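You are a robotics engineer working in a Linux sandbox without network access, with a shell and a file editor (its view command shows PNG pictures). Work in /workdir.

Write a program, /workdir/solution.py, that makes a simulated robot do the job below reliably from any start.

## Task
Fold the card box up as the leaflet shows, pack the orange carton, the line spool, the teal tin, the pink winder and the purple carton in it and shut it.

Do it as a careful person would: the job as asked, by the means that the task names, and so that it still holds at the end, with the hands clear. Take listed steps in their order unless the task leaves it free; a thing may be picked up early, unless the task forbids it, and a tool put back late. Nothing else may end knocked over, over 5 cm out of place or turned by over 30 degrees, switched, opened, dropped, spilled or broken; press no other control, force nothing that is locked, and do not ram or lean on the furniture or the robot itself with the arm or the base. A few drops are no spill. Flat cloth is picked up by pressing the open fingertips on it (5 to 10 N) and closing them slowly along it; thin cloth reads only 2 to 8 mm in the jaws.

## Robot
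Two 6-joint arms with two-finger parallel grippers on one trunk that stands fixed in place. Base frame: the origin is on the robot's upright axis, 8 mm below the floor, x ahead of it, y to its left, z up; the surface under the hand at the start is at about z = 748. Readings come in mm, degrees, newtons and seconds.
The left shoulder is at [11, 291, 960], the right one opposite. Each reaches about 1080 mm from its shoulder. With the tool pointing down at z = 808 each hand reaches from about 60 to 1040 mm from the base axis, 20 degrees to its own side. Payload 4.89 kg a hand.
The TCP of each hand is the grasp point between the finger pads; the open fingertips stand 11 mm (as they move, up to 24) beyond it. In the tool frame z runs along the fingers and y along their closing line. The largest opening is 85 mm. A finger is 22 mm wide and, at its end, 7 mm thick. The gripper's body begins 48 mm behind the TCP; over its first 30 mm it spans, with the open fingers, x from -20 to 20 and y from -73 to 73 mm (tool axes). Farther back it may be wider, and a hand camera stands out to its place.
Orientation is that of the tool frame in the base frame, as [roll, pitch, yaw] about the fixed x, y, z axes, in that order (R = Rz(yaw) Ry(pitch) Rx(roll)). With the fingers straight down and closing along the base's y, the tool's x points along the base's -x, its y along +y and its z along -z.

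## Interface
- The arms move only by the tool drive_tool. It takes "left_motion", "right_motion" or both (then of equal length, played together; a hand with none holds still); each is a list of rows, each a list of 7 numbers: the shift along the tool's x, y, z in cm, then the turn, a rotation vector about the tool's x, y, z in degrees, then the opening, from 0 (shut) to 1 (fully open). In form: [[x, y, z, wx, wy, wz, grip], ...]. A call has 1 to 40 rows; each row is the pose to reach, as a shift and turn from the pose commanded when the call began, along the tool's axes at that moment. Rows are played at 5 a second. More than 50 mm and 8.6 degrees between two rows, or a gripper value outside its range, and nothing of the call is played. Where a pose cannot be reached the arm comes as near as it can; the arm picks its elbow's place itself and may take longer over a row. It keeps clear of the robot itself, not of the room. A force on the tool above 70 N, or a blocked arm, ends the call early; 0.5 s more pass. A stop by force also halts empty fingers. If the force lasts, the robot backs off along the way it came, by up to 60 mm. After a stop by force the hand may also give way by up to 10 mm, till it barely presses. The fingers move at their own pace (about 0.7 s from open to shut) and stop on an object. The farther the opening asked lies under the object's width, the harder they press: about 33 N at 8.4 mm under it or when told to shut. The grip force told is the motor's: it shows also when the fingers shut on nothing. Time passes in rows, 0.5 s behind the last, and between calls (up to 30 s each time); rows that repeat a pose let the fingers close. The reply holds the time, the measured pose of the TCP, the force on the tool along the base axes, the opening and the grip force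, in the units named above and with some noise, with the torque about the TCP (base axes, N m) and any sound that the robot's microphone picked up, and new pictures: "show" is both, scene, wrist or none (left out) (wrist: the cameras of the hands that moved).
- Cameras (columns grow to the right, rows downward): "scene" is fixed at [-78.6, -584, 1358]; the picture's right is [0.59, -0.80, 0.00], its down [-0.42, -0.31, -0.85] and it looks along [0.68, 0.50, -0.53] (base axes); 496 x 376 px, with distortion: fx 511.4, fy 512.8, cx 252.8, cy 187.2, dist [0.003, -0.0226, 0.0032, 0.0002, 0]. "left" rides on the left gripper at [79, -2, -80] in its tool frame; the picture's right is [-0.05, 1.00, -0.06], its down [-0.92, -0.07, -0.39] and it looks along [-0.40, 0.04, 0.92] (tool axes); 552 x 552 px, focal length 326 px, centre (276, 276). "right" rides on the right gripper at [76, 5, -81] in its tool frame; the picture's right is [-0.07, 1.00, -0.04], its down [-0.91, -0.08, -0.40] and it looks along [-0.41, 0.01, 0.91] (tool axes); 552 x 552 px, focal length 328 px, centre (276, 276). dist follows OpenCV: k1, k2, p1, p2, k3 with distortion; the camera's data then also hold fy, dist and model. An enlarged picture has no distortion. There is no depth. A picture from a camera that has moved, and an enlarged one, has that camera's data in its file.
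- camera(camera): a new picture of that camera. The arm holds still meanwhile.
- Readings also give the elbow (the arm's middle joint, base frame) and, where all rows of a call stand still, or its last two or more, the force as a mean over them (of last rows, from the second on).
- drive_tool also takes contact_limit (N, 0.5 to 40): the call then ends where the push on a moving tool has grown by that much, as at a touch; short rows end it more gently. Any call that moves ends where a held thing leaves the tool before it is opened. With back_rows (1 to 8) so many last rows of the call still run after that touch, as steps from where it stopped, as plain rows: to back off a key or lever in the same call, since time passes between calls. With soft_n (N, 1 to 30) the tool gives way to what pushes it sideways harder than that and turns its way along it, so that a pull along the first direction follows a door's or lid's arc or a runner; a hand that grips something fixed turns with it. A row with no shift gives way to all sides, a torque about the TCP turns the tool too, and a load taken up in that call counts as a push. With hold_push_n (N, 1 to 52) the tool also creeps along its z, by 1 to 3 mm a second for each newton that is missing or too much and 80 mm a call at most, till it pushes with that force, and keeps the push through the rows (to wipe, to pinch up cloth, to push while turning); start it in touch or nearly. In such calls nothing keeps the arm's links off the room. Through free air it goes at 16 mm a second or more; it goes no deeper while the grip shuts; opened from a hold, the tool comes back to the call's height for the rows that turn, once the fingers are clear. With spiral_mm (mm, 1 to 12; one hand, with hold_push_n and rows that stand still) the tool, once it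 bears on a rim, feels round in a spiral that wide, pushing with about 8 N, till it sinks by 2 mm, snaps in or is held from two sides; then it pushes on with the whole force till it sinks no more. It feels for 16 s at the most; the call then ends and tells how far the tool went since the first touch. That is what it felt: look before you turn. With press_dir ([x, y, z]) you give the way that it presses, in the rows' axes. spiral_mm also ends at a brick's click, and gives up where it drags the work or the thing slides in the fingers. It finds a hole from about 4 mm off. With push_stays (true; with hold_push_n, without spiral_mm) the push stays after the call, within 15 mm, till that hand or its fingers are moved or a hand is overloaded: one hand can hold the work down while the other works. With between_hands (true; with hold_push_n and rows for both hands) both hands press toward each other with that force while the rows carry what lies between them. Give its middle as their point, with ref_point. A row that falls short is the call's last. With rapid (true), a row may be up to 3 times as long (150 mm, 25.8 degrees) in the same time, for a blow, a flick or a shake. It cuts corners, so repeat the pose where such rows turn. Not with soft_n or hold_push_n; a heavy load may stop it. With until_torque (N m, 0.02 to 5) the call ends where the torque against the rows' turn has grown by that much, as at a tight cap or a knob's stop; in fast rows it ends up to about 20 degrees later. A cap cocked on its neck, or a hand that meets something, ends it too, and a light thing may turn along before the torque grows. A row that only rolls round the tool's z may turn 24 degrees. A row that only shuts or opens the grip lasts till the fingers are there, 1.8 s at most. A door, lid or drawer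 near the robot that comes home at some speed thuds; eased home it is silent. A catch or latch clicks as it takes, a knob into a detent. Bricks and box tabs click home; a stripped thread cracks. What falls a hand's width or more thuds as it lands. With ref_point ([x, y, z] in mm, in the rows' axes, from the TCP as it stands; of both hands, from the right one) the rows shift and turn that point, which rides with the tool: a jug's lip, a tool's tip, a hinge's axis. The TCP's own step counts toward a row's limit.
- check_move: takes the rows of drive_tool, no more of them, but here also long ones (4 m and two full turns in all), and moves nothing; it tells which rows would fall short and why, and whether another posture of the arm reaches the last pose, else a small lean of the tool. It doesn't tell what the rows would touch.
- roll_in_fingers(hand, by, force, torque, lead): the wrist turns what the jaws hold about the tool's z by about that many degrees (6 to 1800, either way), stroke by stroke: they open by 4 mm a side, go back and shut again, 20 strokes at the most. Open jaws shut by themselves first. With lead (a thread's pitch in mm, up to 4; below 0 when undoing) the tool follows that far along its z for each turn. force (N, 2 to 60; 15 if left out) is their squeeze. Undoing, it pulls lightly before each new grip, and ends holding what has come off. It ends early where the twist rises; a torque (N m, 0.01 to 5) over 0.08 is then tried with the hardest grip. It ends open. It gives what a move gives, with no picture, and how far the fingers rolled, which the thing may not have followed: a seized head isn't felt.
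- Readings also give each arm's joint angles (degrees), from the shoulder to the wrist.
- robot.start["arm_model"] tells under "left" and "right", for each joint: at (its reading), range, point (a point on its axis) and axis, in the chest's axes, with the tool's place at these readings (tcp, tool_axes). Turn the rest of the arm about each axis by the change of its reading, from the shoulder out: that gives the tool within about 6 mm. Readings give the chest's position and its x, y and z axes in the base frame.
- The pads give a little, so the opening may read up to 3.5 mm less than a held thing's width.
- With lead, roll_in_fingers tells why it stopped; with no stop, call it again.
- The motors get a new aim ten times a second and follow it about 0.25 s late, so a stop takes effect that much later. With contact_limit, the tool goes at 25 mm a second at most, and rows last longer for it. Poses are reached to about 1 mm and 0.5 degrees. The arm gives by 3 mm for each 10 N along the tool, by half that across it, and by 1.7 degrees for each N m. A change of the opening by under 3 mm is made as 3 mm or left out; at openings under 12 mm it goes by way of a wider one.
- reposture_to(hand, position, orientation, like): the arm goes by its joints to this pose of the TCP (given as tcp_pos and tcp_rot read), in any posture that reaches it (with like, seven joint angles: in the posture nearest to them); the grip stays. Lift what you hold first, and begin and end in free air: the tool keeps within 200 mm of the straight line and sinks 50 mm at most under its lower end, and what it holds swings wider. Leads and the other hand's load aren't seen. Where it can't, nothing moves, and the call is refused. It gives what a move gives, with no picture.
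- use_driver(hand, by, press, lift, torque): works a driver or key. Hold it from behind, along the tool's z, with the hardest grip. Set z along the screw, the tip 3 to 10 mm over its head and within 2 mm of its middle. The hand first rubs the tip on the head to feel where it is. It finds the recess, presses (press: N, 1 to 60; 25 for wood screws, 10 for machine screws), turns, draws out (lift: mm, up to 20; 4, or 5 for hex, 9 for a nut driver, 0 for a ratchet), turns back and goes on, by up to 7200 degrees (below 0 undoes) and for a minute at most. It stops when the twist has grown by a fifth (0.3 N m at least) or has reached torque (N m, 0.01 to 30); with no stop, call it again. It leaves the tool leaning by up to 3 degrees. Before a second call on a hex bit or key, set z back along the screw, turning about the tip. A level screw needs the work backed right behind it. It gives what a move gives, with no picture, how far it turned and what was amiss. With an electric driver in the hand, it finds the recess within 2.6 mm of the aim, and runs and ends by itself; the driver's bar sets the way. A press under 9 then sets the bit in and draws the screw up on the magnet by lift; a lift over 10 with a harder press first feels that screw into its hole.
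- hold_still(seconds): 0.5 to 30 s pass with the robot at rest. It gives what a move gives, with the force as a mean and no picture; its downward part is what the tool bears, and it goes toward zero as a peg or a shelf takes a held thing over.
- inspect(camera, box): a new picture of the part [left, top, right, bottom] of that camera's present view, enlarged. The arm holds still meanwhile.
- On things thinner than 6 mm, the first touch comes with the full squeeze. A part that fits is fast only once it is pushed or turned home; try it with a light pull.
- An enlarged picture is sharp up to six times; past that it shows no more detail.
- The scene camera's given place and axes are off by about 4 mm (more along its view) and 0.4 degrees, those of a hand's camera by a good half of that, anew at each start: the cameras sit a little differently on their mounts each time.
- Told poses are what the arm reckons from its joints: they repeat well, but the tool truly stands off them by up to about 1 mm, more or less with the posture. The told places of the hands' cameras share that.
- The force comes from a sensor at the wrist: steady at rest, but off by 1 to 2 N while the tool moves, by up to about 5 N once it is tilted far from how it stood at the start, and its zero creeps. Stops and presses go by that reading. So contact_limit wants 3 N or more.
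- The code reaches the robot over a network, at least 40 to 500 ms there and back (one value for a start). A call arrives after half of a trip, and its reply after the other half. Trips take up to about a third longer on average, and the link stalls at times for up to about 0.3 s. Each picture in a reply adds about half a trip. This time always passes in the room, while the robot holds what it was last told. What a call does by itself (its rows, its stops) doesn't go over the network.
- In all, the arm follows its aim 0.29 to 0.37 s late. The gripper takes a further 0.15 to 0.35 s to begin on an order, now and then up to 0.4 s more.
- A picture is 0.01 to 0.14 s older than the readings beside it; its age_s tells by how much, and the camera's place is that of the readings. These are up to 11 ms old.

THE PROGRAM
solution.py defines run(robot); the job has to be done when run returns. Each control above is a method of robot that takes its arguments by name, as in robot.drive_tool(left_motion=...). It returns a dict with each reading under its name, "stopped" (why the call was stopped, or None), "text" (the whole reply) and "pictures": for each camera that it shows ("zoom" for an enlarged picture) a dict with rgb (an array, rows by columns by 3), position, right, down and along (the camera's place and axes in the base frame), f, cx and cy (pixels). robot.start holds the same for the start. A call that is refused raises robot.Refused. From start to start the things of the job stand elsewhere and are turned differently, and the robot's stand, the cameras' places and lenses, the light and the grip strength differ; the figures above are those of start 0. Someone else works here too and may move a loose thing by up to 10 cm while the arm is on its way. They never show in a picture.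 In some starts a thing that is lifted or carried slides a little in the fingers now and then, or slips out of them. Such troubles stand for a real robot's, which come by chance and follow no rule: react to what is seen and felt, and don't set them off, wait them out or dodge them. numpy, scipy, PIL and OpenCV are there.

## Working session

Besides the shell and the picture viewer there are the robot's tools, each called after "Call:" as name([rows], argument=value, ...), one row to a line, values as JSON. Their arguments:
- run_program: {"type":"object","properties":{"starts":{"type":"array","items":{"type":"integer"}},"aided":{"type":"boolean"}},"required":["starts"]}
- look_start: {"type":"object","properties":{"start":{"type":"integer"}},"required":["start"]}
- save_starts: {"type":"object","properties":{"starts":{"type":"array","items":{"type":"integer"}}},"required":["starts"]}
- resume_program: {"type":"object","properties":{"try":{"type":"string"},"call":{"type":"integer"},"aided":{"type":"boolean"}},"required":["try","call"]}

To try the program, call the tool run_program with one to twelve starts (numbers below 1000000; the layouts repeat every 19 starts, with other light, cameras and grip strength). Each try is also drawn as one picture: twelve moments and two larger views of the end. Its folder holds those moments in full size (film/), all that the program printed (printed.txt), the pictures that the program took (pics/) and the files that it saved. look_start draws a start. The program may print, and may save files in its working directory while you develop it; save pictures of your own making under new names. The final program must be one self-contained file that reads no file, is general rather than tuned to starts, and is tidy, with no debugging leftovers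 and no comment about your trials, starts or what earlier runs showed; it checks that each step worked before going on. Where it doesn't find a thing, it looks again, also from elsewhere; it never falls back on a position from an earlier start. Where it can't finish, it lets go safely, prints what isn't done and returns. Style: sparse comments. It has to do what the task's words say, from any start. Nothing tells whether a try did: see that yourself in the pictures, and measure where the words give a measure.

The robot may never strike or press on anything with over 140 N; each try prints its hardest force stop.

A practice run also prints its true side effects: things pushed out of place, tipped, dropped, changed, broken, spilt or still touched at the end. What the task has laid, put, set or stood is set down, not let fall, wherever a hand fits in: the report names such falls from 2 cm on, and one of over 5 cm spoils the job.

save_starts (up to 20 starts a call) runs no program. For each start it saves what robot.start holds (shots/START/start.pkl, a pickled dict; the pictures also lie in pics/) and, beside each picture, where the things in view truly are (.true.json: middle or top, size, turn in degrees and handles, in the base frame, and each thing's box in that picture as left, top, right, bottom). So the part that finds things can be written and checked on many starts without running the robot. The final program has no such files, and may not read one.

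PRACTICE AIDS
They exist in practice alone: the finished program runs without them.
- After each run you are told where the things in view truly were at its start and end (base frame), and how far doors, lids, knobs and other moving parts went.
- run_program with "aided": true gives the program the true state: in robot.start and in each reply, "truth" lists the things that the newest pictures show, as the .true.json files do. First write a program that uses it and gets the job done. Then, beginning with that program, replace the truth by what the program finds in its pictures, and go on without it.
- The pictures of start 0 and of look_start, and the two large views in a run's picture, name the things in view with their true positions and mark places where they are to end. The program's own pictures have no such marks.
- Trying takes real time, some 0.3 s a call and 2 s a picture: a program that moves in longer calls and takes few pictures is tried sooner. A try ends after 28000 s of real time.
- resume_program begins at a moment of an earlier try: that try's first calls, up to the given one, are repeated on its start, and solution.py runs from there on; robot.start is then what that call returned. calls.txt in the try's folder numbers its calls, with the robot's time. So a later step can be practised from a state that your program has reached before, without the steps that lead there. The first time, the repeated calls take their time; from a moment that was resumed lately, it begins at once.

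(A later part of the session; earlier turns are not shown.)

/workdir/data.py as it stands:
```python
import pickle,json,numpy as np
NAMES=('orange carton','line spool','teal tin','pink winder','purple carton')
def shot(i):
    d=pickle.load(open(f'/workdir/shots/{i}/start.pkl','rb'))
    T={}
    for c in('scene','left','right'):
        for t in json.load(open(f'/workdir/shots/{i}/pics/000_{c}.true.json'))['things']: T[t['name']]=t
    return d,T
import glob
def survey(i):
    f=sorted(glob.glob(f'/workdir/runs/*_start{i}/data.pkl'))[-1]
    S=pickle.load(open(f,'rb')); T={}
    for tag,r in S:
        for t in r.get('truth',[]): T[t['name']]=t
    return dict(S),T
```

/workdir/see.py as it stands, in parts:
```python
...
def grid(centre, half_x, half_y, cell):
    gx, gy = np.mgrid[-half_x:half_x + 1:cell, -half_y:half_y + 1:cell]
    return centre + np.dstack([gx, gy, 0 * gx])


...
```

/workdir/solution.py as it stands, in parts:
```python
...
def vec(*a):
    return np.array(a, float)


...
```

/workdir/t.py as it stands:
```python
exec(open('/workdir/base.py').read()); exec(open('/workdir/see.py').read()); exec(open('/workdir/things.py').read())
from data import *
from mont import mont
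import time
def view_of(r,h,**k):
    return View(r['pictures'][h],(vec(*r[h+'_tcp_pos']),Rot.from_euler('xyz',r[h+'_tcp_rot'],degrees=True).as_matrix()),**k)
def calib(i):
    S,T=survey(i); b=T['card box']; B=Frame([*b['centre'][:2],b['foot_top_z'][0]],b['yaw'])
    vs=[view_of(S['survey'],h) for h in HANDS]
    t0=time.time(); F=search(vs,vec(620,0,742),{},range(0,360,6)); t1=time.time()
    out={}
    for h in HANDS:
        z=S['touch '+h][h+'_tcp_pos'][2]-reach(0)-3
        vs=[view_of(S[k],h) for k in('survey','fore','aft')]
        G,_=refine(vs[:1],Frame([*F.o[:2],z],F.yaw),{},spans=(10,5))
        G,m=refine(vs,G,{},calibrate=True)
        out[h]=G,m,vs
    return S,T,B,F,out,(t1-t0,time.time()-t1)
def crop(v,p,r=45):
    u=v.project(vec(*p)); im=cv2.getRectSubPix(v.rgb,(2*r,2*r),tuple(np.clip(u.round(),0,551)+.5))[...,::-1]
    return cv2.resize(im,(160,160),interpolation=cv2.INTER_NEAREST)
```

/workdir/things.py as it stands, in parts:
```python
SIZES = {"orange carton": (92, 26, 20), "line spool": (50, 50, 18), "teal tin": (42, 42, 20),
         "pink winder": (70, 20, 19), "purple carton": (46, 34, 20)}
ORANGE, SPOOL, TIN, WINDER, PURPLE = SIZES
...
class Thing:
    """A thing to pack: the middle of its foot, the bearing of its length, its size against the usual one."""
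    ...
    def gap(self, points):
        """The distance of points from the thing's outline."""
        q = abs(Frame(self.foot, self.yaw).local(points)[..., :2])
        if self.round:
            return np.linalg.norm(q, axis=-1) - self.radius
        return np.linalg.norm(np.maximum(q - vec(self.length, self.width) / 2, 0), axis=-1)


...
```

```bash
cd /workdir && sed -n '/^def run/,$p' runs/017_start5/solution.py; cut -c1-210 runs/017_start5/log.txt | head -40; cut -c1-200 runs/018_start5/log.txt | head -12;  cut -c1-200 runs/024_start5/log.txt; cut -c1-200 runs/031_start5/log.txt; python3 - <<'E'
from t import *
G=[]
for i in range(60):
    d,T=shot(i); L=[Thing(n,vec(*T[n]['centre']),T[n]['yaw']+90*(n==WINDER),max(T[n]['size'][:2])/SIZES[n][0]) for n in NAMES if n in T]
    P=grid(vec(600,0,0),500,600,3); g=[t.gap(P) for t in L]
    G.append(min((g[a]+g[b])[(g[a]>=0)&(g[b]>=0)].min() for a in range(len(L)) for b in range(a)))
print(np.sort(G).round()[:20])
E
```

```text
def run(robot):
    robot=Spy(robot)
    A = Arms(robot)
    B = Frame([688,-49,730.3],-75)
    A.go(left=B.tip([-150,0,120],tool(180)), right=B.tip([150,0,120],tool(0)))
    hold(A,B,"left",(-35,0),180,20,180); side(A,B,1,8); unhold(A,B,-1)
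    hold(A,B,"right",(35,0),0,20,0); side(A,B,-1,20); ear(A,B,-1,1); ear(A,B,-1,-1); look(robot,"ears"); upright(A,B,-1); A.go(left=B.tip([-150,0,80],tool(180))); unhold(A,B,1)
    hold(A,B,"left",(-35,0),180,20,180,w=0); ear(A,B,1,1); ear(A,B,1,-1); look(robot,"ears"); upright(A,B,1)
    A.go(right=B.tip([100,-140,80],tool(-45)))
    h="right"; x=20
    C0=Crease(B,(-45,-100),-90,43.5)
    crack(A,B,h,C0,60,19,5); look(robot,"cracked")
    C=Crease(B,(x,C0.p[1]+41),-90,81.5); log(C.p)
    A.go(right=[C.at(90,20,10),C.at(86,4.5,10)],step=12)
    A.go(right=[C.scoop(a,78-3*t,10+25*t,6+6*t) for t in np.linspace(0,1,8) for a in [7+28*t]],step=5)
    A.go(right=[C.face(a,68,35) for a in range(40,101,10)],step=7,show="wrist"); rep(A,B,"up")
3 hold L tip[-35.0,0.9,5.6] F[-3.2,-5.1,38.0] w34 R tip[149.7,-0.0,120.8] F[0.2,-0.5,0.1] w0
5 push L tip[-35.0,0.9,5.5] F[-3.6,-5.3,38.2] w34 R tip[140.2,0.3,0.1] F[16.5,-0.9,0.4] w0
6 lifted L tip[-35.2,1.0,5.5] F[-4.0,-5.0,37.4] w34 R tip[120.4,0.5,34.1] F[10.6,-3.2,11.3] w0
8 over L tip[-35.2,1.0,5.5] F[-4.0,-4.5,37.4] w34 R tip[78.7,0.4,15.7] F[12.5,-6.3,18.8] w0 box[0,0,2] -75 tilt0 RBE=-21 RFE=-21 RS=144
10 dwelt L tip[-35.2,1.3,5.6] F[-3.9,-5.0,36.2] w34 R tip[75.4,0.6,10.4] F[4.5,-2.0,8.5] w0 box[0,0,2] -75 tilt0 RBE=-69 RFE=-69 RS=157
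    side RBE=-38 RFE=-38 RS=94
13 unhold L tip[-149.9,-0.4,80.4] F[-0.1,-0.3,0.6] w0 R tip[126.8,0.9,54.6] F[0.3,-0.1,-0.5] w0
15 hold L tip[-150.4,-1.0,81.0] F[0.1,-0.2,0.6] w0 R tip[35.2,1.1,5.7] F[-0.5,-5.4,39.5] w34
17 push L tip[-139.7,-0.0,0.7] F[-17.1,-0.6,3.6] w0 R tip[35.6,1.2,5.7] F[1.0,-4.6,39.2] w34
18 lifted L tip[-118.5,0.8,33.7] F[-9.7,-0.9,11.6] w0 R tip[37.0,1.4,5.8] F[2.5,-5.0,39.8] w34
20 over L tip[-76.7,0.2,15.4] F[-11.6,-5.9,18.3] w0 R tip[37.0,1.4,5.8] F[2.8,-4.4,39.3] w34 box[1,1,2] -75 tilt0 LBE=-21 LFE=-21 LS=145 RBE=-38 RFE=-38 RS=93
22 dwelt L tip[-73.9,0.7,10.8] F[-1.8,-1.4,7.7] w0 R tip[37.0,1.7,5.7] F[2.6,-4.7,39.0] w34 box[1,2,2] -75 tilt0 LBE=-64 LFE=-64 LS=156 RBE=-38 RFE=-38 RS=93
    side LBE=-36 LFE=-36 LS=93 RBE=-38 RFE=-38 RS=93
    ears LFE=85 LS=88 RBE=-38 RFE=-38 RS=93
33 upright L tip[-103.3,0.1,26.3] F[-0.9,-0.4,-0.1] w0 R tip[36.9,2.5,5.6] F[1.4,-4.9,40.0] w34 box[1,2,2] -75 tilt0 LBE=85 LFE=85 LS=88 RBE=-38 RFE=-38 RS=93
    free LBE=85 LFE=85 LS=89 RBE=-38 RFE=-38 RS=93
37 unhold L tip[-149.6,0.9,79.8] F[0.5,-0.4,-0.1] w0 R tip[150.6,-0.1,80.5] F[-0.1,0.3,-0.6] w0
39 hold L tip[-34.9,-0.4,5.3] F[-2.8,-10.4,38.5] w0 R tip[150.2,-0.7,81.1] F[-0.1,0.0,0.2] w0
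    ears LBE=85 LFE=85 LS=89 RFE=80 RS=87
48 upright L tip[-34.3,0.9,5.3] F[-1.7,-7.9,38.2] w0 R tip[104.5,0.2,26.6] F[3.8,0.8,-0.3] w0 box[2,3,2] -75 tilt0 LBE=85 LFE=85 LS=88 RBE=83 RFE=80 RS=92
    free LBE=85 LFE=85 LS=89 RBE=84 RFE=80 RS=92
53 push L tip[-34.0,1.5,5.3] F[-0.7,-5.8,37.2] w0 R tip[-44.7,-150.6,0.0] F[0.5,-12.4,3.1] w0
54 lifted L tip[-34.3,4.7,5.2] F[0.2,3.1,34.9] w0 R tip[-45.1,-125.6,36.7] F[-1.1,-11.5,12.4] w0
    cracked IW=24 LBE=85 LFE=85 LS=89 RBE=84 RFE=80 WT=2
[ 20.         -54.84424767   0.        ]
59 up L tip[-34.9,5.6,5.4] F[-1.0,8.3,34.5] w0 R tip[20.6,-57.7,62.8] F[1.9,-14.8,2.6] w0 box[1,9,2] -73 tilt0 FW=67 IW=45 LBE=85 LFE=87 LS=88 RBE=83 RFE=86 RS=86 WT=12
4 hold L tip[0.3,19.8,7.6] F[-2.9,-9.5,35.8] w55 R tip[100.4,-140.8,79.3] F[0.2,0.1,0.5] w0
6 push L tip[0.3,20.8,7.6] F[-2.1,-6.9,34.9] w55 R tip[0.3,-149.5,-0.2] F[0.7,-13.2,4.5] w0
7 lifted L tip[0.2,24.2,7.4] F[-2.5,0.3,33.3] w55 R tip[0.1,-134.0,30.4] F[1.3,-14.7,7.3] w0
    cracked IW=5 LBE=85 LFE=85 LS=89 RBE=84 RS=92 WT=10
[  0.         -56.75797242   0.        ]
11 up L tip[0.3,24.3,7.4] F[-2.7,-0.4,33.8] w56 R tip[0.4,-56.0,64.6] F[1.9,-1.5,-0.2] w0 box[-1,4,2] -75 tilt0 FW=82 IW=11 LBE=85 LFE=88 LS=88 RBE=83 RFE=88 RS=86 WT=22
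12 over L tip[0.4,24.2,7.4] F[-2.4,-0.2,33.4] w56 R tip[0.3,-33.2,49.7] F[1.6,-1.0,8.7] w0 box[-1,4,2] -75 tilt0 FW=90 IW=15 LBE=85 LFE=90 LS=88 RBE=83 RFE=90 RS=86 WT=54
13 free L tip[0.4,24.2,7.4] F[-3.2,-0.3,33.5] w56 R tip[-0.2,-122.5,75.0] F[1.2,0.4,-0.7] w0 box[-1,4,2] -75 tilt0 FW=47 IW=6 LBE=85 LFE=85 LS=88 RBE=83 RFE=83 RS=86 WT=25
   !14 stopped in row 1 (left hand): the held thing left the tool; the commanded pose is now the measured one
   !15 left hand out of reach, approached as far as the arm can: row 2 (row 2: joint 3 at its end (1 is at the shoulder); short by 21.0 mm and 0.0 degrees)
16 hold L tip[-1.3,53.0,38.0] F[-0.7,-1.6,-0.9] w50 R tip[0.0,-121.7,74.0] F[0.8,-0.3,-0.6] w0
18 r0 L tip[-1.3,52.9,38.1] F[-0.6,-1.9,-0.5] w50 R tip[-0.7,-54.3,54.8] F[1.2,-0.1,-0.2] w34 box[1,58,2] -75 tilt0 FW=49 IW=6 LBE=85 LFE=85 LS=88 RBE=83 RFE=83 RS=86 WT=26
1 corner L tip[0.4,24.2,7.5] F[-2.6,-0.3,33.4] w56 R tip[0.2,-56.9,43.3] F[1.3,-3.2,4.4] w0 box[-1,4,2] -75 tilt0 FW=90 IW=6 LBE=85 LFE=90 LS=88 RBE=83 RFE=90 RS=86 WT=35
2 press L tip[0.4,24.2,7.5] F[-2.3,0.6,32.4] w56 R tip[0.0,-54.0,40.8] F[1.5,-6.6,22.7] w0 box[-1,4,2] -75 tilt0 FW=90 IW=7 LBE=85 LFE=91 LS=88 RBE=83 RFE=90 RS=86 WT=52
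3 lifted L tip[-0.5,22.7,40.5] F[-0.7,-1.9,-1.0] w76 R tip[0.0,-53.6,40.6] F[1.2,-6.5,23.3] w0
5 above L tip[-1.0,-21.4,76.9] F[-0.6,-1.3,0.1] w0 R tip[0.2,-53.3,40.8] F[1.4,-5.7,23.6] w0 box[-1,5,2] -75 tilt0 FW=91 IW=6 LBE=85 LFE=102 LS=87 RBE=83 RFE=101 RS=86 WT=53
6 f70 L tip[-0.2,-9.6,29.7] F[-1.3,-2.5,6.3] w0 R tip[0.2,-52.9,40.2] F[1.1,-3.8,22.3] w0 box[-1,5,2] -75 tilt0 FW=91 IW=33 LBE=85 LFE=101 LS=87 RBE=83 RS=87 WT=73
7 f30 L tip[-0.1,-20.4,10.9] F[0.4,4.3,1.3] w0 R tip[0.3,-53.2,39.9] F[1.2,-3.9,22.3] w0 box[-1,5,2] -75 tilt0 FW=90 IW=48 LBE=85 LFE=92 LS=90 RBE=83 RS=90 WT=96
8 y13 L tip[-0.9,-27.0,12.5] F[-0.6,11.2,0.5] w0 R tip[0.1,-54.1,39.7] F[1.5,-7.0,23.3] w0 box[-1,5,2] -75 tilt0 FW=89 IW=58 LBE=85 LFE=89 LS=90 RBE=83 RS=90 WT=96
9 y8 L tip[-1.0,-28.5,12.6] F[-0.6,19.6,-0.5] w0 R tip[0.3,-55.1,39.7] F[1.8,-10.8,23.8] w0 box[-1,4,2] -75 tilt0 FW=88 IW=60 LBE=85 LFE=89 LS=90 RBE=83 RS=90 WT=96
10 y3 L tip[-1.4,-30.9,13.2] F[0.1,25.3,-0.2] w0 R tip[-0.2,-56.8,39.7] F[1.4,-16.2,23.7] w0 box[-1,2,2] -75 tilt0 FW=88 IW=64 LBE=85 LFE=89 LS=90 RBE=83 RS=90 WT=94
11 y-2 L tip[-1.4,-37.7,13.4] F[-0.4,19.4,0.3] w0 R tip[-0.3,-56.3,39.9] F[1.1,-14.2,24.0] w0 box[-1,2,2] -75 tilt0 FW=89 IW=105 LBE=85 LFE=89 LS=90 RS=90 WT=69
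12 y-6 L tip[-1.4,-40.4,12.6] F[-0.5,23.9,-0.9] w0 R tip[0.0,-56.2,39.9] F[0.8,-15.0,25.1] w0 box[0,2,2] -75 tilt0 FW=90 IW=104 LBE=85 LFE=89 LS=90 RFE=89 RS=90 WT=76
13 y-10 L tip[-1.8,-42.7,12.9] F[0.6,29.8,-0.2] w0 R tip[-0.6,-58.7,39.8] F[0.7,-21.8,25.3] w0 box[-1,-1,2] -74 tilt0 FW=90 IW=103 LBE=85 LFE=90 LS=90 RFE=90 RS=90 WT=77
14 y-14 L tip[-1.8,-44.8,13.3] F[-1.0,33.7,-0.5] w0 R tip[-0.6,-60.7,39.8] F[0.6,-27.6,26.3] w0 box[-2,-3,2] -74 tilt0 FW=90 IW=102 LBE=85 LFE=89 LS=90 RFE=89 RS=90 WT=78
   !15 heard: click, click
15 down L tip[-1.5,-44.9,11.5] F[-3.0,20.7,10.4] w0 R tip[-0.6,-60.7,39.8] F[1.3,-26.5,25.3] w0 box[-2,-3,2] -74 tilt0 FW=90 IW=100 LBE=85 LFE=90 LS=90 RFE=90 RS=90 WT=79
16 off L tip[-0.5,-5.5,46.8] F[-0.6,-1.7,-1.0] w0 R tip[-0.3,-54.9,40.0] F[0.7,-9.5,23.5] w0 box[-1,3,2] -74 tilt0 FW=90 IW=98 LBE=85 LFE=91 RBE=83 RFE=91 RS=90 WT=80
18 end L tip[-0.3,-5.3,46.3] F[-0.5,-2.2,-0.2] w0 R tip[0.1,-53.0,68.4] F[1.6,0.1,-0.8] w0 box[-1,4,2] -74 tilt0 FW=89 IW=98 LBE=85 LFE=89 RBE=83 RFE=89 RS=90 WT=80
1 arc L tip[0.0,-59.7,85.9] F[1.1,-0.4,0.6] w0 R tip[-1.0,57.1,40.9] F[4.4,5.5,21.1] w0 box[-2,-1,2] -180 tilt0 BW=90 FW=89 IW=92 LBE=93 LLW=94 LID=58 LF=65 RBE=92 RLW=94 RS=89 WT=86
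2 bent L tip[-0.1,-57.0,66.6] F[-0.4,-3.2,1.6] w0 R tip[-1.2,56.9,40.7] F[3.2,4.1,20.3] w0 box[-3,-1,2] -180 tilt0 BW=90 FW=89 IW=92 LBE=91 LLW=94 LID=65 LF=96 RBE=90 RLW=94 RS=89 WT=86
3 enter L tip[0.5,-58.8,49.4] F[1.7,-4.3,1.4] w0 R tip[-1.4,57.0,40.6] F[2.6,4.4,20.9] w0 box[-3,-1,2] -180 tilt0 BW=90 FW=89 IW=92 LBE=89 LLW=94 LID=74 LF=100 RBE=89 RLW=94 RS=89 WT=86
4 in L tip[0.3,-58.5,40.0] F[2.6,-5.4,12.3] w0 R tip[-1.6,57.4,40.6] F[1.4,4.4,20.1] w0 box[-3,-1,2] -180 tilt0 BW=89 FW=89 IW=92 LBE=89 LLW=94 LID=79 LF=102 RBE=89 RLW=94 RS=89 WT=86
6 pin L tip[0.2,-58.3,39.9] F[3.7,-5.4,13.7] w0 R tip[-0.3,-0.9,56.7] F[-0.1,0.7,3.8] w0 box[-3,0,2] -180 tilt0 BW=85 FW=89 IW=92 LBE=89 LLW=94 LID=83 LF=93 RBE=89 RLW=94 RS=89 WT=86
7 off L tip[-0.8,-91.7,57.8] F[1.0,-0.2,-0.1] w0 R tip[-0.2,-0.7,55.8] F[-0.3,1.0,3.2] w0 box[-3,0,2] -180 tilt0 BW=85 FW=89 IW=92 LBE=89 LLW=94 LID=84 LF=89 RBE=89 RLW=94 RS=89 WT=86
8 shut L tip[-0.8,-91.7,57.6] F[1.1,-0.4,0.0] w0 R tip[-0.3,-2.0,42.8] F[0.1,1.2,2.9] w0 box[-3,0,2] -180 tilt0 BW=87 FW=89 IW=92 LBE=89 LLW=93 LID=96 LF=82 RBE=89 RLW=93 RS=89 WT=86
9 free L tip[-0.9,-91.7,57.5] F[0.9,-0.3,-0.2] w0 R tip[-0.1,-1.8,70.4] F[-0.4,1.4,-0.2] w0 box[-3,0,2] -180 tilt0 BW=87 FW=89 IW=92 LBE=89 LLW=93 LID=96 LF=82 RBE=89 RLW=93 RS=89 WT=86
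11 home L tip[-0.9,-141.8,67.7] F[0.3,-0.4,0.2] w0 R tip[-0.1,-50.5,42.1] F[-0.3,0.9,0.8] w0 box[-3,0,2] -180 tilt0 BW=87 FW=89 IW=92 LLW=93 LS=90 LID=96 LF=82 RBE=89 RLW=93 RS=89 WT=86
12 free L tip[-1.1,-141.7,67.8] F[0.4,-0.3,0.5] w0 R tip[-0.1,100.0,110.2] F[-0.6,1.0,0.0] w0 box[-3,0,2] -180 tilt0 BW=87 FW=89 IW=92 LBE=89 LLW=93 LID=96 LF=82 RBE=89 RLW=93 RS=89 WT=86
    end BW=87 FW=89 IW=92 LBE=89 LLW=94 LID=96 LF=83 RBE=89 RLW=93 RS=90 WT=87
    end BW=87 FW=89 IW=92 LS=90 LID=96 RS=90 WT=87
[18. 18. 18. 23. 23. 23. 24. 25. 25. 32. 32. 32. 34. 34. 34. 37. 37. 37.
 37. 38.]
```

```bash
cd /workdir && ls -la . old && cat base.py dev.py mk lg zm
```

```text
.:
total 14148
drwxr-xr-x  9 agent agent     4096 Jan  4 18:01 .
drwxr-xr-x 22 root  root      4096 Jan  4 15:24 ..
drwxr-xr-x  2 agent agent     4096 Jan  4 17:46 __pycache__
-rw-r--r--  1 agent agent 14336128 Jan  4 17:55 avg.npy
-rw-r--r--  1 agent agent     4695 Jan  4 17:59 base.py
-rw-r--r--  1 agent agent     3936 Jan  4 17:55 cal.pkl
-rw-r--r--  1 agent agent     2634 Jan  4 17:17 close.py
-rw-r--r--  1 agent agent      574 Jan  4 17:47 data.py
-rw-r--r--  1 agent agent     2043 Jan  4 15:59 dev.py
-rw-r--r--  1 agent agent     5710 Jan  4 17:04 fold.py
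-rwxr-xr-x  1 agent agent      143 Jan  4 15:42 lg
-rw-r--r--  1 agent agent     1985 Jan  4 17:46 main.py
-rwxr-xr-x  1 agent agent      107 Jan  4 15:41 mk
-rw-r--r--  1 agent agent      766 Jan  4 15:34 mont.py
drwxr-xr-x  2 agent agent     4096 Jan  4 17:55 old
-rw-r--r--  1 agent agent     1910 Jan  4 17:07 old_lid.py
-rw-r--r--  1 agent agent     1532 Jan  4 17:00 old_roll.py
-rw-r--r--  1 agent agent      550 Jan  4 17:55 ov.py
drwxr-xr-x  2 agent agent     4096 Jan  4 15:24 pics
drwxr-xr-x 44 agent agent     4096 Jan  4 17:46 runs
-rw-r--r--  1 agent agent     9373 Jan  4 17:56 see.py
drwxr-xr-x 62 agent agent     4096 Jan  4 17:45 shots
-rw-r--r--  1 agent agent     8653 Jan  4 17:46 solution.py
drwxr-xr-x  3 agent agent     4096 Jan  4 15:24 start0
-rw-r--r--  1 agent agent     1073 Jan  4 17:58 t.py
-rw-r--r--  1 agent agent     5163 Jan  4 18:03 things.py
-rw-r--r--  1 agent agent      763 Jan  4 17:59 tl.py
-rw-r--r--  1 agent agent     1553 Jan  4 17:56 tt.py
drwxr-xr-x  2 agent agent     4096 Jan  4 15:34 v
-rwxr-xr-x  1 agent agent      192 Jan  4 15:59 zm

old:
total 64
drwxr-xr-x 2 agent agent  4096 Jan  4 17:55 .
drwxr-xr-x 9 agent agent  4096 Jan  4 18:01 ..
-rw-r--r-- 1 agent agent  4625 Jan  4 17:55 base.py
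-rw-r--r-- 1 agent agent  2634 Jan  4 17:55 close.py
-rw-r--r-- 1 agent agent  1985 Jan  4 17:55 collect.py
-rw-r--r-- 1 agent agent  2043 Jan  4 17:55 dev.py
-rw-r--r-- 1 agent agent  5710 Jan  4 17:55 fold.py
-rw-r--r-- 1 agent agent 16683 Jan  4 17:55 last_close.py
-rw-r--r-- 1 agent agent  1910 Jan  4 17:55 old_lid.py
-rw-r--r-- 1 agent agent  1532 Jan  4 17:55 old_roll.py
from itertools import product

import numpy as np
import cv2
from scipy.optimize import least_squares
from scipy.spatial.transform import Rotation as Rot

HANDS = ("left", "right")
DOWN = np.diag([-1.0, 1.0, -1.0])
X, Y, Z = np.eye(3)


def vec(*a):
    return np.array(a, float)


def rot(axis, deg):
    axis = np.asarray(axis, float)
    return Rot.from_rotvec(axis / np.linalg.norm(axis) * np.radians(deg)).as_matrix()


def rz(deg):
    return rot(Z, deg)


def sin(deg):
    return np.sin(np.radians(deg))


def cos(deg):
    return np.cos(np.radians(deg))


def wrap(deg, period=360):
    return (deg + period / 2) % period - period / 2


def reach(width):
    """How far the fingertips stand beyond the TCP at this opening."""
    return np.sqrt(57.2 ** 2 - (max(width, 0.0) / 2 - 5.2) ** 2) - 33.0


def tip(p, R, width=0.0):
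    """The pose that puts the point between the fingertips at p."""
    return np.asarray(p, float) - R[:, 2] * reach(width), R, width


def split(R, hand):
    """A tool's lean, as a rotation vector, and its camera's bearing within the wrist's range."""
    axis = np.cross(-Z, R[:, 2])
    lean = axis / max(np.linalg.norm(axis), 1e-9) * np.degrees(np.arctan2(np.linalg.norm(axis), -R[2, 2]))
    x = Rot.from_rotvec(-lean, degrees=True).apply(R[:, 0])
    seam = -30 if hand == "left" else 30
    return vec(*lean[:2], (np.degrees(np.arctan2(x[1], x[0])) - seam) % 360 + seam)


def blend(a, b, t, hand):
    u, v, bearing = split(a[1], hand) * (1 - t) + split(b[1], hand) * t
    R = Rot.from_rotvec([u, v, 0], degrees=True).as_matrix() @ rz(bearing - 180) @ DOWN
    return a[0] + (b[0] - a[0]) * t, R, b[2]


class Frame:
    def __init__(self, origin, yaw):
        self.o, self.yaw, self.R = np.array(origin, float), yaw, rz(yaw)

    def point(self, p):
        return self.o + np.asarray(p, float) @ self.R.T

    def local(self, p):
        return (np.asarray(p, float) - self.o) @ self.R

    def tip(self, p, R, width=0.0):
        return tip(self.point(p), self.R @ R, width)


def tool(camera, lean=0.0, toward=0.0):
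    """Fingers down with the camera at a bearing, the wrist then leant toward another."""
    return rot([-sin(toward), cos(toward), 0], lean) @ rz(camera - 180) @ DOWN


class Arms:
    def __init__(self, robot):
        self.robot = robot
        self.last = robot.start
        self.cmd = {h: (*self.pose(h), self.width(h)) for h in HANDS}

    def pose(self, h):
        r = self.last
        return (np.array(r[h + "_tcp_pos"], float),
                Rot.from_euler("xyz", r[h + "_tcp_rot"], degrees=True).as_matrix())

    def width(self, h):
        return self.last[h + "_gripper_width"]

    def force(self, h):
        return np.array(self.last[h + "_contact_force"], float)

    def sync(self, h):
        self.cmd[h] = (*self.pose(h), self.cmd[h][2])

    def go(self, step=45.0, turn=8.0, wait=0, **kw):
        paths = {h: kw.pop(h) for h in HANDS if h in kw}
        paths = {h: p if isinstance(p, list) else [p] for h, p in paths.items()}
        count = max(map(len, paths.values()))
        paths = {h: [self.cmd[h]] + p + p[-1:] * (count - len(p)) for h, p in paths.items()}
        rows = {h: [] for h in paths}
        for k in range(count):
            n = max(max(np.linalg.norm(p[k + 1][0] - p[k][0]) / step, np.linalg.norm(split(p[k][1], h) - split(p[k + 1][1], h)) / turn)
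                    for h, p in paths.items())
            n = max(1, int(np.ceil(n)))
            for h, p in paths.items():
                rows[h] += [blend(p[k], p[k + 1], (i + 1) / n, h) for i in range(n)]
        rows = {h: r + r[-1:] * wait for h, r in rows.items()}
        while len(next(iter(rows.values()))):
            args = {}
            for h, r in rows.items():
                p0, R0, _ = self.cmd[h]
                args[h + "_motion"] = [[*map(float, R0.T @ (p - p0) / 10),
                                        *map(float, Rot.from_matrix(R0.T @ R).as_rotvec(degrees=True)),
                                        float(np.clip(w / 85.0, 0, 1))] for p, R, w in r[:40]]
            self.last = self.robot.drive_tool(**args, **kw)
            for h, r in rows.items():
                self.cmd[h] = r[:40][-1]
            if "out of reach" in self.last["text"]:
                raise RuntimeError("reach")
            if self.last["stopped"]:
                for h in HANDS:
                    self.sync(h)
                break
            rows = {h: r[40:] for h, r in rows.items()}
        return self.last

    def lift(self, h, by):
        p, R, w = self.cmd[h]
        for _ in range(3):
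            if not self.go(**{h: (p + by * Z, R, w)})["stopped"]:
                break
        self.sync(h)

import pickle
TR = {}
NC = [0]
def upd(r):
    seen = {}
    for t in r.get("truth", []):
        TR[t["name"]] = t; seen[t["name"]] = t
    return seen
def short(n):
    return "".join(w[0] for w in n.split()[2:]).upper() if n != "card box lid" else "LID"
def rep(A, B, tag, r=None):
    r = r or A.last
    s = "%d %s" % (NC[0], tag)
    for h in HANDS:
        p, R = A.pose(h)
        s += " %s tip%s F%s w%.0f" % (h[0].upper(), np.round(B.local(p + R[:, 2] * reach(A.width(h))), 1).tolist(), np.round(A.force(h) @ B.R, 1).tolist(), A.width(h))
    seen = upd(r)
    if seen and r.get('pictures'):
        b = TR["card box"]
        s += " box%s %d tilt%d " % (np.round(B.local(b["centre"])).astype(int).tolist(), b["yaw"], b["tilt"])
        s += " ".join("%s=%d" % (short(n), t["now"]) for n, t in sorted(seen.items()) if "now" in t and abs(t["now"])>=1)
    log(s.replace(", ", ","))
def true_frame(r):
    upd(r)
    b = TR["card box"]
    return Frame([b["centre"][0], b["centre"][1], b["foot_top_z"][0]], b["yaw"])

def log(*a):
    with open("log.txt", "a") as f: print(*a, file=f)

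class Spy:
    def __init__(self, robot):
        self.r = robot; self.start = robot.start; self.Refused = robot.Refused; self.n = 0
    def __getattr__(self, name):
        f = getattr(self.r, name)
        def call(**kw):
            r = f(**kw); self.n += 1; NC[0] = self.n
            ex = [l for l in r["text"].split("\n") if not l.startswith(("time", "left_", "right_", "chest", "left joints", "right joints", "taken")) and "of its own" not in l]
            if ex: log("   !%d" % self.n, " / ".join(ex).replace("; the commanded pose now lies on the row's line, as far along as the tool got", "").replace("the force on the tool changed by as much as was asked", "touch"))
            upd(r)
            return r
        return call
def look(robot, tag, cam="scene"):
    seen = upd(robot.camera(camera=cam))
    log("   ", tag, " ".join("%s=%.0f" % (short(n), t["now"]) for n, t in sorted(seen.items()) if "now" in t and abs(t["now"]) >= 1))
#!/bin/bash
cd /workdir; cat base.py dev.py ${@:-main.py} > solution.py; python3 -m py_compile solution.py
#!/bin/bash
d=$(ls -d /workdir/runs/* | tail -${1:-1} | head -1); echo $d; cat $d/log.txt; tail -15 $d/printed.txt; tail -1 $d/calls.txt; date
#!/bin/bash
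# zm pattern count cols scale
d=$(ls -d /workdir/runs/* | tail -${5:-1} | head -1)
python3 /workdir/mont.py /workdir/v/a.png ${3:-3} ${4:-1} $(ls $d/pics/*$1*.png | tail -${2:-1})
```

```bash
cd /workdir && cat see.py things.py
```

```text
class View:
    """A hand camera's picture. The mount is a small shift and turn of the camera in its own axes."""

    def __init__(self, picture, pose, mount=np.zeros(6), offset=np.zeros(3)):
        self.rgb, self.pose = picture["rgb"], pose
        self.grey = self.rgb.min(2).astype(np.float32)
        self.told = vec(*picture["position"]) - offset, np.array([picture[k] for k in ("right", "down", "along")])
        self.f, self.c = picture["f"], vec(picture["cx"], picture["cy"]) - 0.5
        self.seat(mount)

    def seat(self, mount):
        eye, axes = self.told
        self.eye = eye + mount[:3] @ axes
        self.axes = Rot.from_rotvec(mount[3:], degrees=True).as_matrix() @ axes

    def project(self, points):
        q = (points - self.eye) @ self.axes.T
        return self.c + self.f * q[..., :2] / np.maximum(q[..., 2:], 1.0)

    def ground(self, pixels, z):
        q = (np.asarray(pixels, float) - self.c) / self.f
        ray = np.concatenate([q, np.ones_like(q[..., :1])], -1) @ self.axes
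        return self.eye + ray * (z - self.eye[2]) / np.minimum(ray[..., 2:], -0.05)

    def sees(self, points):
        """Which points are in the picture and not behind the open fingers."""
        p, R = self.pose
        eye, ray = (self.eye - p) @ R, (points - self.eye) @ R
        cross = eye + ray * (13 - eye[0]) / np.minimum(ray[..., :1], -1e-3)
        hidden = (cross[..., 2] < 17) & ((abs(cross[..., 1]) > 27) | (cross[..., 2] < -35))
        uv = self.project(points)
        return ~hidden & (uv > 4).all(-1) & (uv < vec(*self.grey.shape[::-1]) - 5).all(-1)

    def sample(self, image, points):
        return pick(image, self.project(points))


def pick(image, uv):
    uv = uv.astype(np.float32)
    return cv2.remap(image, uv[..., 0], uv[..., 1], cv2.INTER_LINEAR, borderMode=cv2.BORDER_REPLICATE)


def grid(centre, half_x, half_y, cell):
    gx, gy = np.mgrid[-half_x:half_x + 1:cell, -half_y:half_y + 1:cell]
    return centre + np.dstack([gx, gy, 0 * gx])


def blank_panels():
    """Each panel of the flat blank: parent, a point on its crease, the bearing away from that, outline.

    The origin is on the table under the floor's middle, with y toward the lid.
    """
    def both(*half):
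        return list(half) + [(-x, y) for x, y in reversed(half)]

    panels = {
        "floor": ("table", (0, 59), -90, both((91.5, -59), (91.5, 59))),
        "front": ("floor", (0, -59), -90, both((93, -97.2), (93, -59))),
        "top": ("front", (0, -97.2), -90, both((89, -103.7), (89, -97.2))),
        "inner": ("top", (0, -103.7), -90, both((86, -140.5), (88.5, -103.7))),
        "back": ("table", (0, 59), 90, both((91, 59), (91, 97))),
        "lid": ("back", (0, 97), 90, both((87, 97), (87, 205.3))),
        "flap": ("lid", (0, 205.3), 90, both((82, 205.3), (70, 234))),
    }
    for s in (1, -1):
        for name, parent, point, bearing, shape in (
                ("side", "floor", (91.5, 0), 0, [(91.5, -55.5), (129.5, -55.5), (129.5, 55.9), (91.5, 55.9)]),
                ("back ear", ("side", s), (0, 55.9), 90,
                 [(94.5, 55.9), (127.5, 55.9), (127.5, 80.5), (117.5, 100.5), (94.5, 100.5)]),
                ("front ear", ("side", s), (0, -55.5), -90,
                 [(94.5, -55.5), (127.5, -55.5), (127.5, -84.5), (117.5, -105), (94.5, -105)]),
                ("tab", "inner", (0, -140.5), -90, [(32, -140.5), (35, -143.5), (65.5, -143.5), (68.5, -140.5)]),
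                ("wing", "lid", (87, 0), 0,
                 [(87, 102.3), (96, 105.3), (104, 113.2), (111, 123.5), (117, 135), (117, 186), (87, 198)])):
            panels[name, s] = (parent, (s * point[0], point[1]), 90 + s * (bearing - 90),
                               [(s * x, y) for x, y in shape])
    return panels


PANELS = blank_panels()
CARD = 3.0


def placements(frame, folds):
    """For each panel, the turn and shift that take the flat blank's points to the room."""
    placed = {"table": (frame.R, frame.o)}
    for name, (parent, point, bearing, _) in PANELS.items():
        R, o = placed[parent]
        if folds.get(name):
            Q, hinge = rot([sin(bearing), -cos(bearing), 0], folds[name]), vec(*point, CARD / 2)
            R, o = R @ Q, o + R @ (hinge - Q @ hinge)
        placed[name] = R, o
    return placed


def faces(view, frame, folds):
    """The corners of the face that each panel shows, on the blank and in the picture."""
    placed = placements(frame, folds)
    for name, (_, _, _, shape) in PANELS.items():
        R, o = placed[name]
        corners = np.c_[shape, np.full(len(shape), CARD * ((view.eye - o) @ R[:, 2] > CARD / 2))]
        yield name, corners, view.project(corners @ R.T + o)


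def silhouette(view, frame, folds):
    mask = np.zeros(view.grey.shape, np.uint8)
    for _, _, uv in faces(view, frame, folds):
        cv2.fillPoly(mask, [np.int32(np.round(uv * 16))], 1, shift=4)
    return cv2.morphologyEx(mask, cv2.MORPH_CLOSE, np.ones((7, 7), np.uint8))


def trace(view, frame, folds, span, only=PANELS):
    """Follow the box's expected outline: per panel its points, their normals and the edges seen near them."""
    mask, placed = silhouette(view, frame, folds), placements(frame, folds)
    steps = np.arange(-span - 2, span + 2.1, 0.25)
    found = {}
    for name, corners, uv in faces(view, frame, folds):
        if name not in only:
            continue
        points, normals = [], []
        for a, b, u, v in zip(corners, np.roll(corners, -1, 0), uv, np.roll(uv, -1, 0)):
            length = np.linalg.norm(b - a)
            n = vec(v[1] - u[1], u[0] - v[0]) / max(np.linalg.norm(v - u), 1e-6)
            for t in np.arange(3, length - 2, 3.0):
                points.append(a + (b - a) * t / length)
                normals.append(n * np.sign(n @ (u - uv.mean(0))))
        points, normals = np.array(points), np.array(normals)
        world = points @ placed[name][0].T + placed[name][1]
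        at = view.project(world)
        beyond = pick(mask, at[:, None] + normals[:, None] * vec(2.5, 5)[:, None])
        use = view.sees(world) & ~beyond.any(1)
        if use.any():
            points, normals, at = points[use], normals[use], at[use]
            level = pick(view.grey, at[:, None] + normals[:, None] * steps[:, None])
            drop = cv2.blur(level[:, :-8] - level[:, 8:], (5, 1))
            best, rows = drop.argmax(1), np.arange(len(at))
            clear = (drop[rows, best] > 0.16 * level[rows, best] + 4) & (abs(steps[best + 4]) <= span)
            found[name] = points, normals, at + normals * steps[best + 4, None], clear
    return found


def misfit(view, frame, folds, traced):
    placed = placements(frame, folds)
    return {name: np.where(clear, ((view.project(points @ placed[name][0].T + placed[name][1]) - edges)
                                   * normals).sum(1), 9.0)
            for name, (points, normals, edges, clear) in traced.items()}


def agreement(view, frame, folds, only=PANELS):
    """How many points of the outline lie on an edge in the picture, and how many should."""
    off = np.concatenate([[], *misfit(view, frame, folds, trace(view, frame, folds, 3, only)).values()])
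    return np.exp(-(off / 1.8) ** 4).sum(), len(off)


def refine(views, frame, folds, only=PANELS, spans=(10, 5, 3), calibrate=False):
    """Fit the box's place to its edges; with calibrate, also the mount of the camera."""
    def model(x):
        for view in views if calibrate else ():
            view.seat(x[3:])
        return Frame(frame.o + vec(x[0], x[1], 0), frame.yaw + x[2])

    def residuals(x):
        moved = model(x)
        prior = x[3:] / vec(1, 1, 1, 0.1, 0.1, 0.1) if calibrate else x * 1e-3
        off = np.concatenate([[]] + [r for v, t in zip(views, traced) for r in misfit(v, moved, folds, t).values()])
        return np.r_[off / np.sqrt(1 + (off * 3 / span) ** 2), prior]

    x = np.zeros(9 if calibrate else 3)
    for span in spans:
        traced = [trace(view, model(x), folds, span, only) for view in views]
        x = least_squares(residuals, x, max_nfev=12).x
    return model(x), x[3:]


def search(views, centre, folds, yaws):
    """The box's rough place, wherever it lies around a point on the table."""
    cell, half = 5, 240
    points = grid(centre, 300 + half, 300 + half, cell)
    window = grid(centre, half, half, cell)
    maps = []
    for view in views:
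        level, seen = np.log(view.sample(view.grey, points) + 8), view.sees(points)
        maps.append(np.float32(seen * np.clip((level - np.median(level[seen]) - 0.4) * 5, -1, 1)))
    best = -np.inf, None
    for yaw in yaws:
        frame = Frame(centre - rz(yaw) @ vec(0, 46, 0), yaw)
        score = 0
        for view, bright in zip(views, maps):
            shape = np.zeros(window.shape[:2], np.uint8)
            for _, _, uv in faces(view, frame, folds):
                corners = (view.ground(uv, centre[2]) - window[0, 0])[:, 1::-1] / cell
                cv2.fillPoly(shape, [np.int32(np.round(corners))], 1)
            ring = cv2.dilate(shape, np.ones((7, 7), np.uint8)) - shape
            score = score + cv2.matchTemplate(bright, np.float32(shape / shape.sum() - ring / ring.sum()), cv2.TM_CCORR)
        i, j = np.unravel_index(score.argmax(), score.shape)
        if score[i, j] > best[0]:
            best = score[i, j], Frame(frame.o + points[i, j] - window[0, 0], yaw)
    return best[1]


SIZES = {"orange carton": (92, 26, 20), "line spool": (50, 50, 18), "teal tin": (42, 42, 20),
         "pink winder": (70, 20, 19), "purple carton": (46, 34, 20)}
ORANGE, SPOOL, TIN, WINDER, PURPLE = SIZES
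HUES = {ORANGE: (20, 17), WINDER: (330, 23), PURPLE: (270, 33), TIN: (180, 35)}
LABELS = {ORANGE: (80.5, 18.2), SPOOL: (33.3, 33.3), TIN: (28.3, 28.3), PURPLE: (40.5, 23.8)}


class Thing:
    """A thing to pack: the middle of its foot, the bearing of its length, its size against the usual one."""

    def __init__(self, name, foot, yaw, scale, doubt=0.0):
        self.name, self.foot, self.yaw, self.scale, self.doubt = name, foot, yaw, scale, doubt
        self.length, self.width = SIZES[name][0] * scale, SIZES[name][1] * scale
        self.round = name in (SPOOL, TIN)
        self.radius = self.width / 2 if self.round else np.hypot(self.length, self.width) / 2

    def gap(self, points):
        """The distance of points from the thing's outline."""
        q = abs(Frame(self.foot, self.yaw).local(points)[..., :2])
        if self.round:
            return np.linalg.norm(q, axis=-1) - self.radius
        return np.linalg.norm(np.maximum(q - vec(self.length, self.width) / 2, 0), axis=-1)


def has_hue(name, hue):
    return abs(wrap(hue - HUES[name][0])) < HUES[name][1]


def blobs(mask):
    contours, tree = cv2.findContours(np.uint8(mask), cv2.RETR_CCOMP, cv2.CHAIN_APPROX_SIMPLE)
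    for k, contour in enumerate(contours):
        if tree[0, k, 3] < 0 and len(contour) > 3:
            hull = cv2.convexHull(contour)[:, 0]
            if 100 < cv2.contourArea(hull) < 40000:
                spread = hull[:, None] + 0.4 * np.array([(1, 0), (0, 1), (-1, 0), (0, -1)])
                yield cv2.convexHull(np.float32(spread.reshape(-1, 2)))[:, 0]


def rectangle(points):
    centre, (a, b), yaw = cv2.minAreaRect(np.float32(points[:, :2]))
    return centre, max(a, b), min(a, b), yaw + 90 * (b > a)


def by_colour(view, z):
    """Things told by their coloured outline."""
    hue, saturation, value = cv2.split(cv2.cvtColor(np.float32(view.rgb), cv2.COLOR_RGB2HSV))
    for name, least in product((ORANGE, WINDER, PURPLE), (0.22, 0.35, 0.5)):
        length, width, height = SIZES[name]
        mask = has_hue(name, hue) & (saturation > least) & (saturation * value > 18)
        for hull in blobs(cv2.morphologyEx(np.uint8(mask), cv2.MORPH_CLOSE, np.ones((5, 5), np.uint8))):
            top, bottom = view.ground(hull, z + height), view.ground(hull, z)
            area, foot = cv2.intersectConvexConvex(np.float32(top[:, :2]), np.float32(bottom[:, :2]))
            if area > 0.5 * length * width and view.sees(top).all():
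                centre, a, b, yaw = rectangle(foot[:, 0])
                doubt = np.linalg.norm([(a / length - 1) / 0.25, (b - width * a / length) / 7, (1 - area / (a * b)) / 0.3])
                yield Thing(name, vec(*centre, z), yaw, a / length, doubt)


def by_label(view, z):
    """Things told by their white label and the colour of the rim around it."""
    rgb = np.float32(view.rgb)
    turn = np.arange(0, 360, 10)
    circle = np.c_[cos(turn), sin(turn), 0 * turn]
    square = circle / abs(circle).max(1, keepdims=True)
    for level in range(60, 255, 8):
        for hull, (name, (length, width)) in product(blobs(view.grey > level), LABELS.items()):
            edge = view.ground(hull, z + SIZES[name][2])
            centre, a, b, yaw = rectangle(edge)
            scale = (a + b) / (length + width)
            fill = cv2.contourArea(np.float32(edge[:, :2])) / (a * b) / (np.pi / 4 if length == width else 1)
            doubt = np.linalg.norm([(scale - 1) / 0.25, (b - width * scale) / 4, (fill - 1) / 0.17])
            if doubt > 1 or not view.sees(edge).all():
                continue
            sizes = np.array([vec(a, b, 0) / 4, vec(a, b, 0) / 2 - 2.2, vec(a, b, 0) / 2 + 2.2])
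            rings = Frame([*centre, edge[0, 2]], yaw).point(sizes[:, None] * (circle if length == width else square))
            core, inside, around = view.sample(rgb, rings)
            label, rim = np.percentile(inside, 70, axis=0) + 1, np.median(around, axis=0) + 1
            contrast = label.min() - rim.min()
            hue, saturation, value = cv2.cvtColor(np.float32([[rim / label]]), cv2.COLOR_RGB2HSV)[0, 0]
            fits = saturation < 0.23 and value < 0.75 if name == SPOOL else saturation > 0.17 and has_hue(name, hue)
            even = label.min() > 0.88 * np.percentile(core.min(1), 70) and (around.min(1) < level).mean() > 0.9
            if fits and even and contrast > 0.15 * label.min():
                yield Thing(name, vec(*centre, z), yaw, scale, np.hypot(doubt, (level - rim.min()) / contrast * 2 - 1))


def find_things(views, z):
    sightings = [(thing.doubt + np.linalg.norm(thing.foot - view.eye) / 300, thing)
                 for view in views for thing in (*by_colour(view, z), *by_label(view, z)) if thing.doubt < 1]
    found = {}
    for _, thing in sorted(sightings, key=lambda sighting: sighting[0]):
        if thing.name not in found and all(other.gap(thing.foot) > 0 for other in found.values()):
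            found[thing.name] = thing
    return found
```

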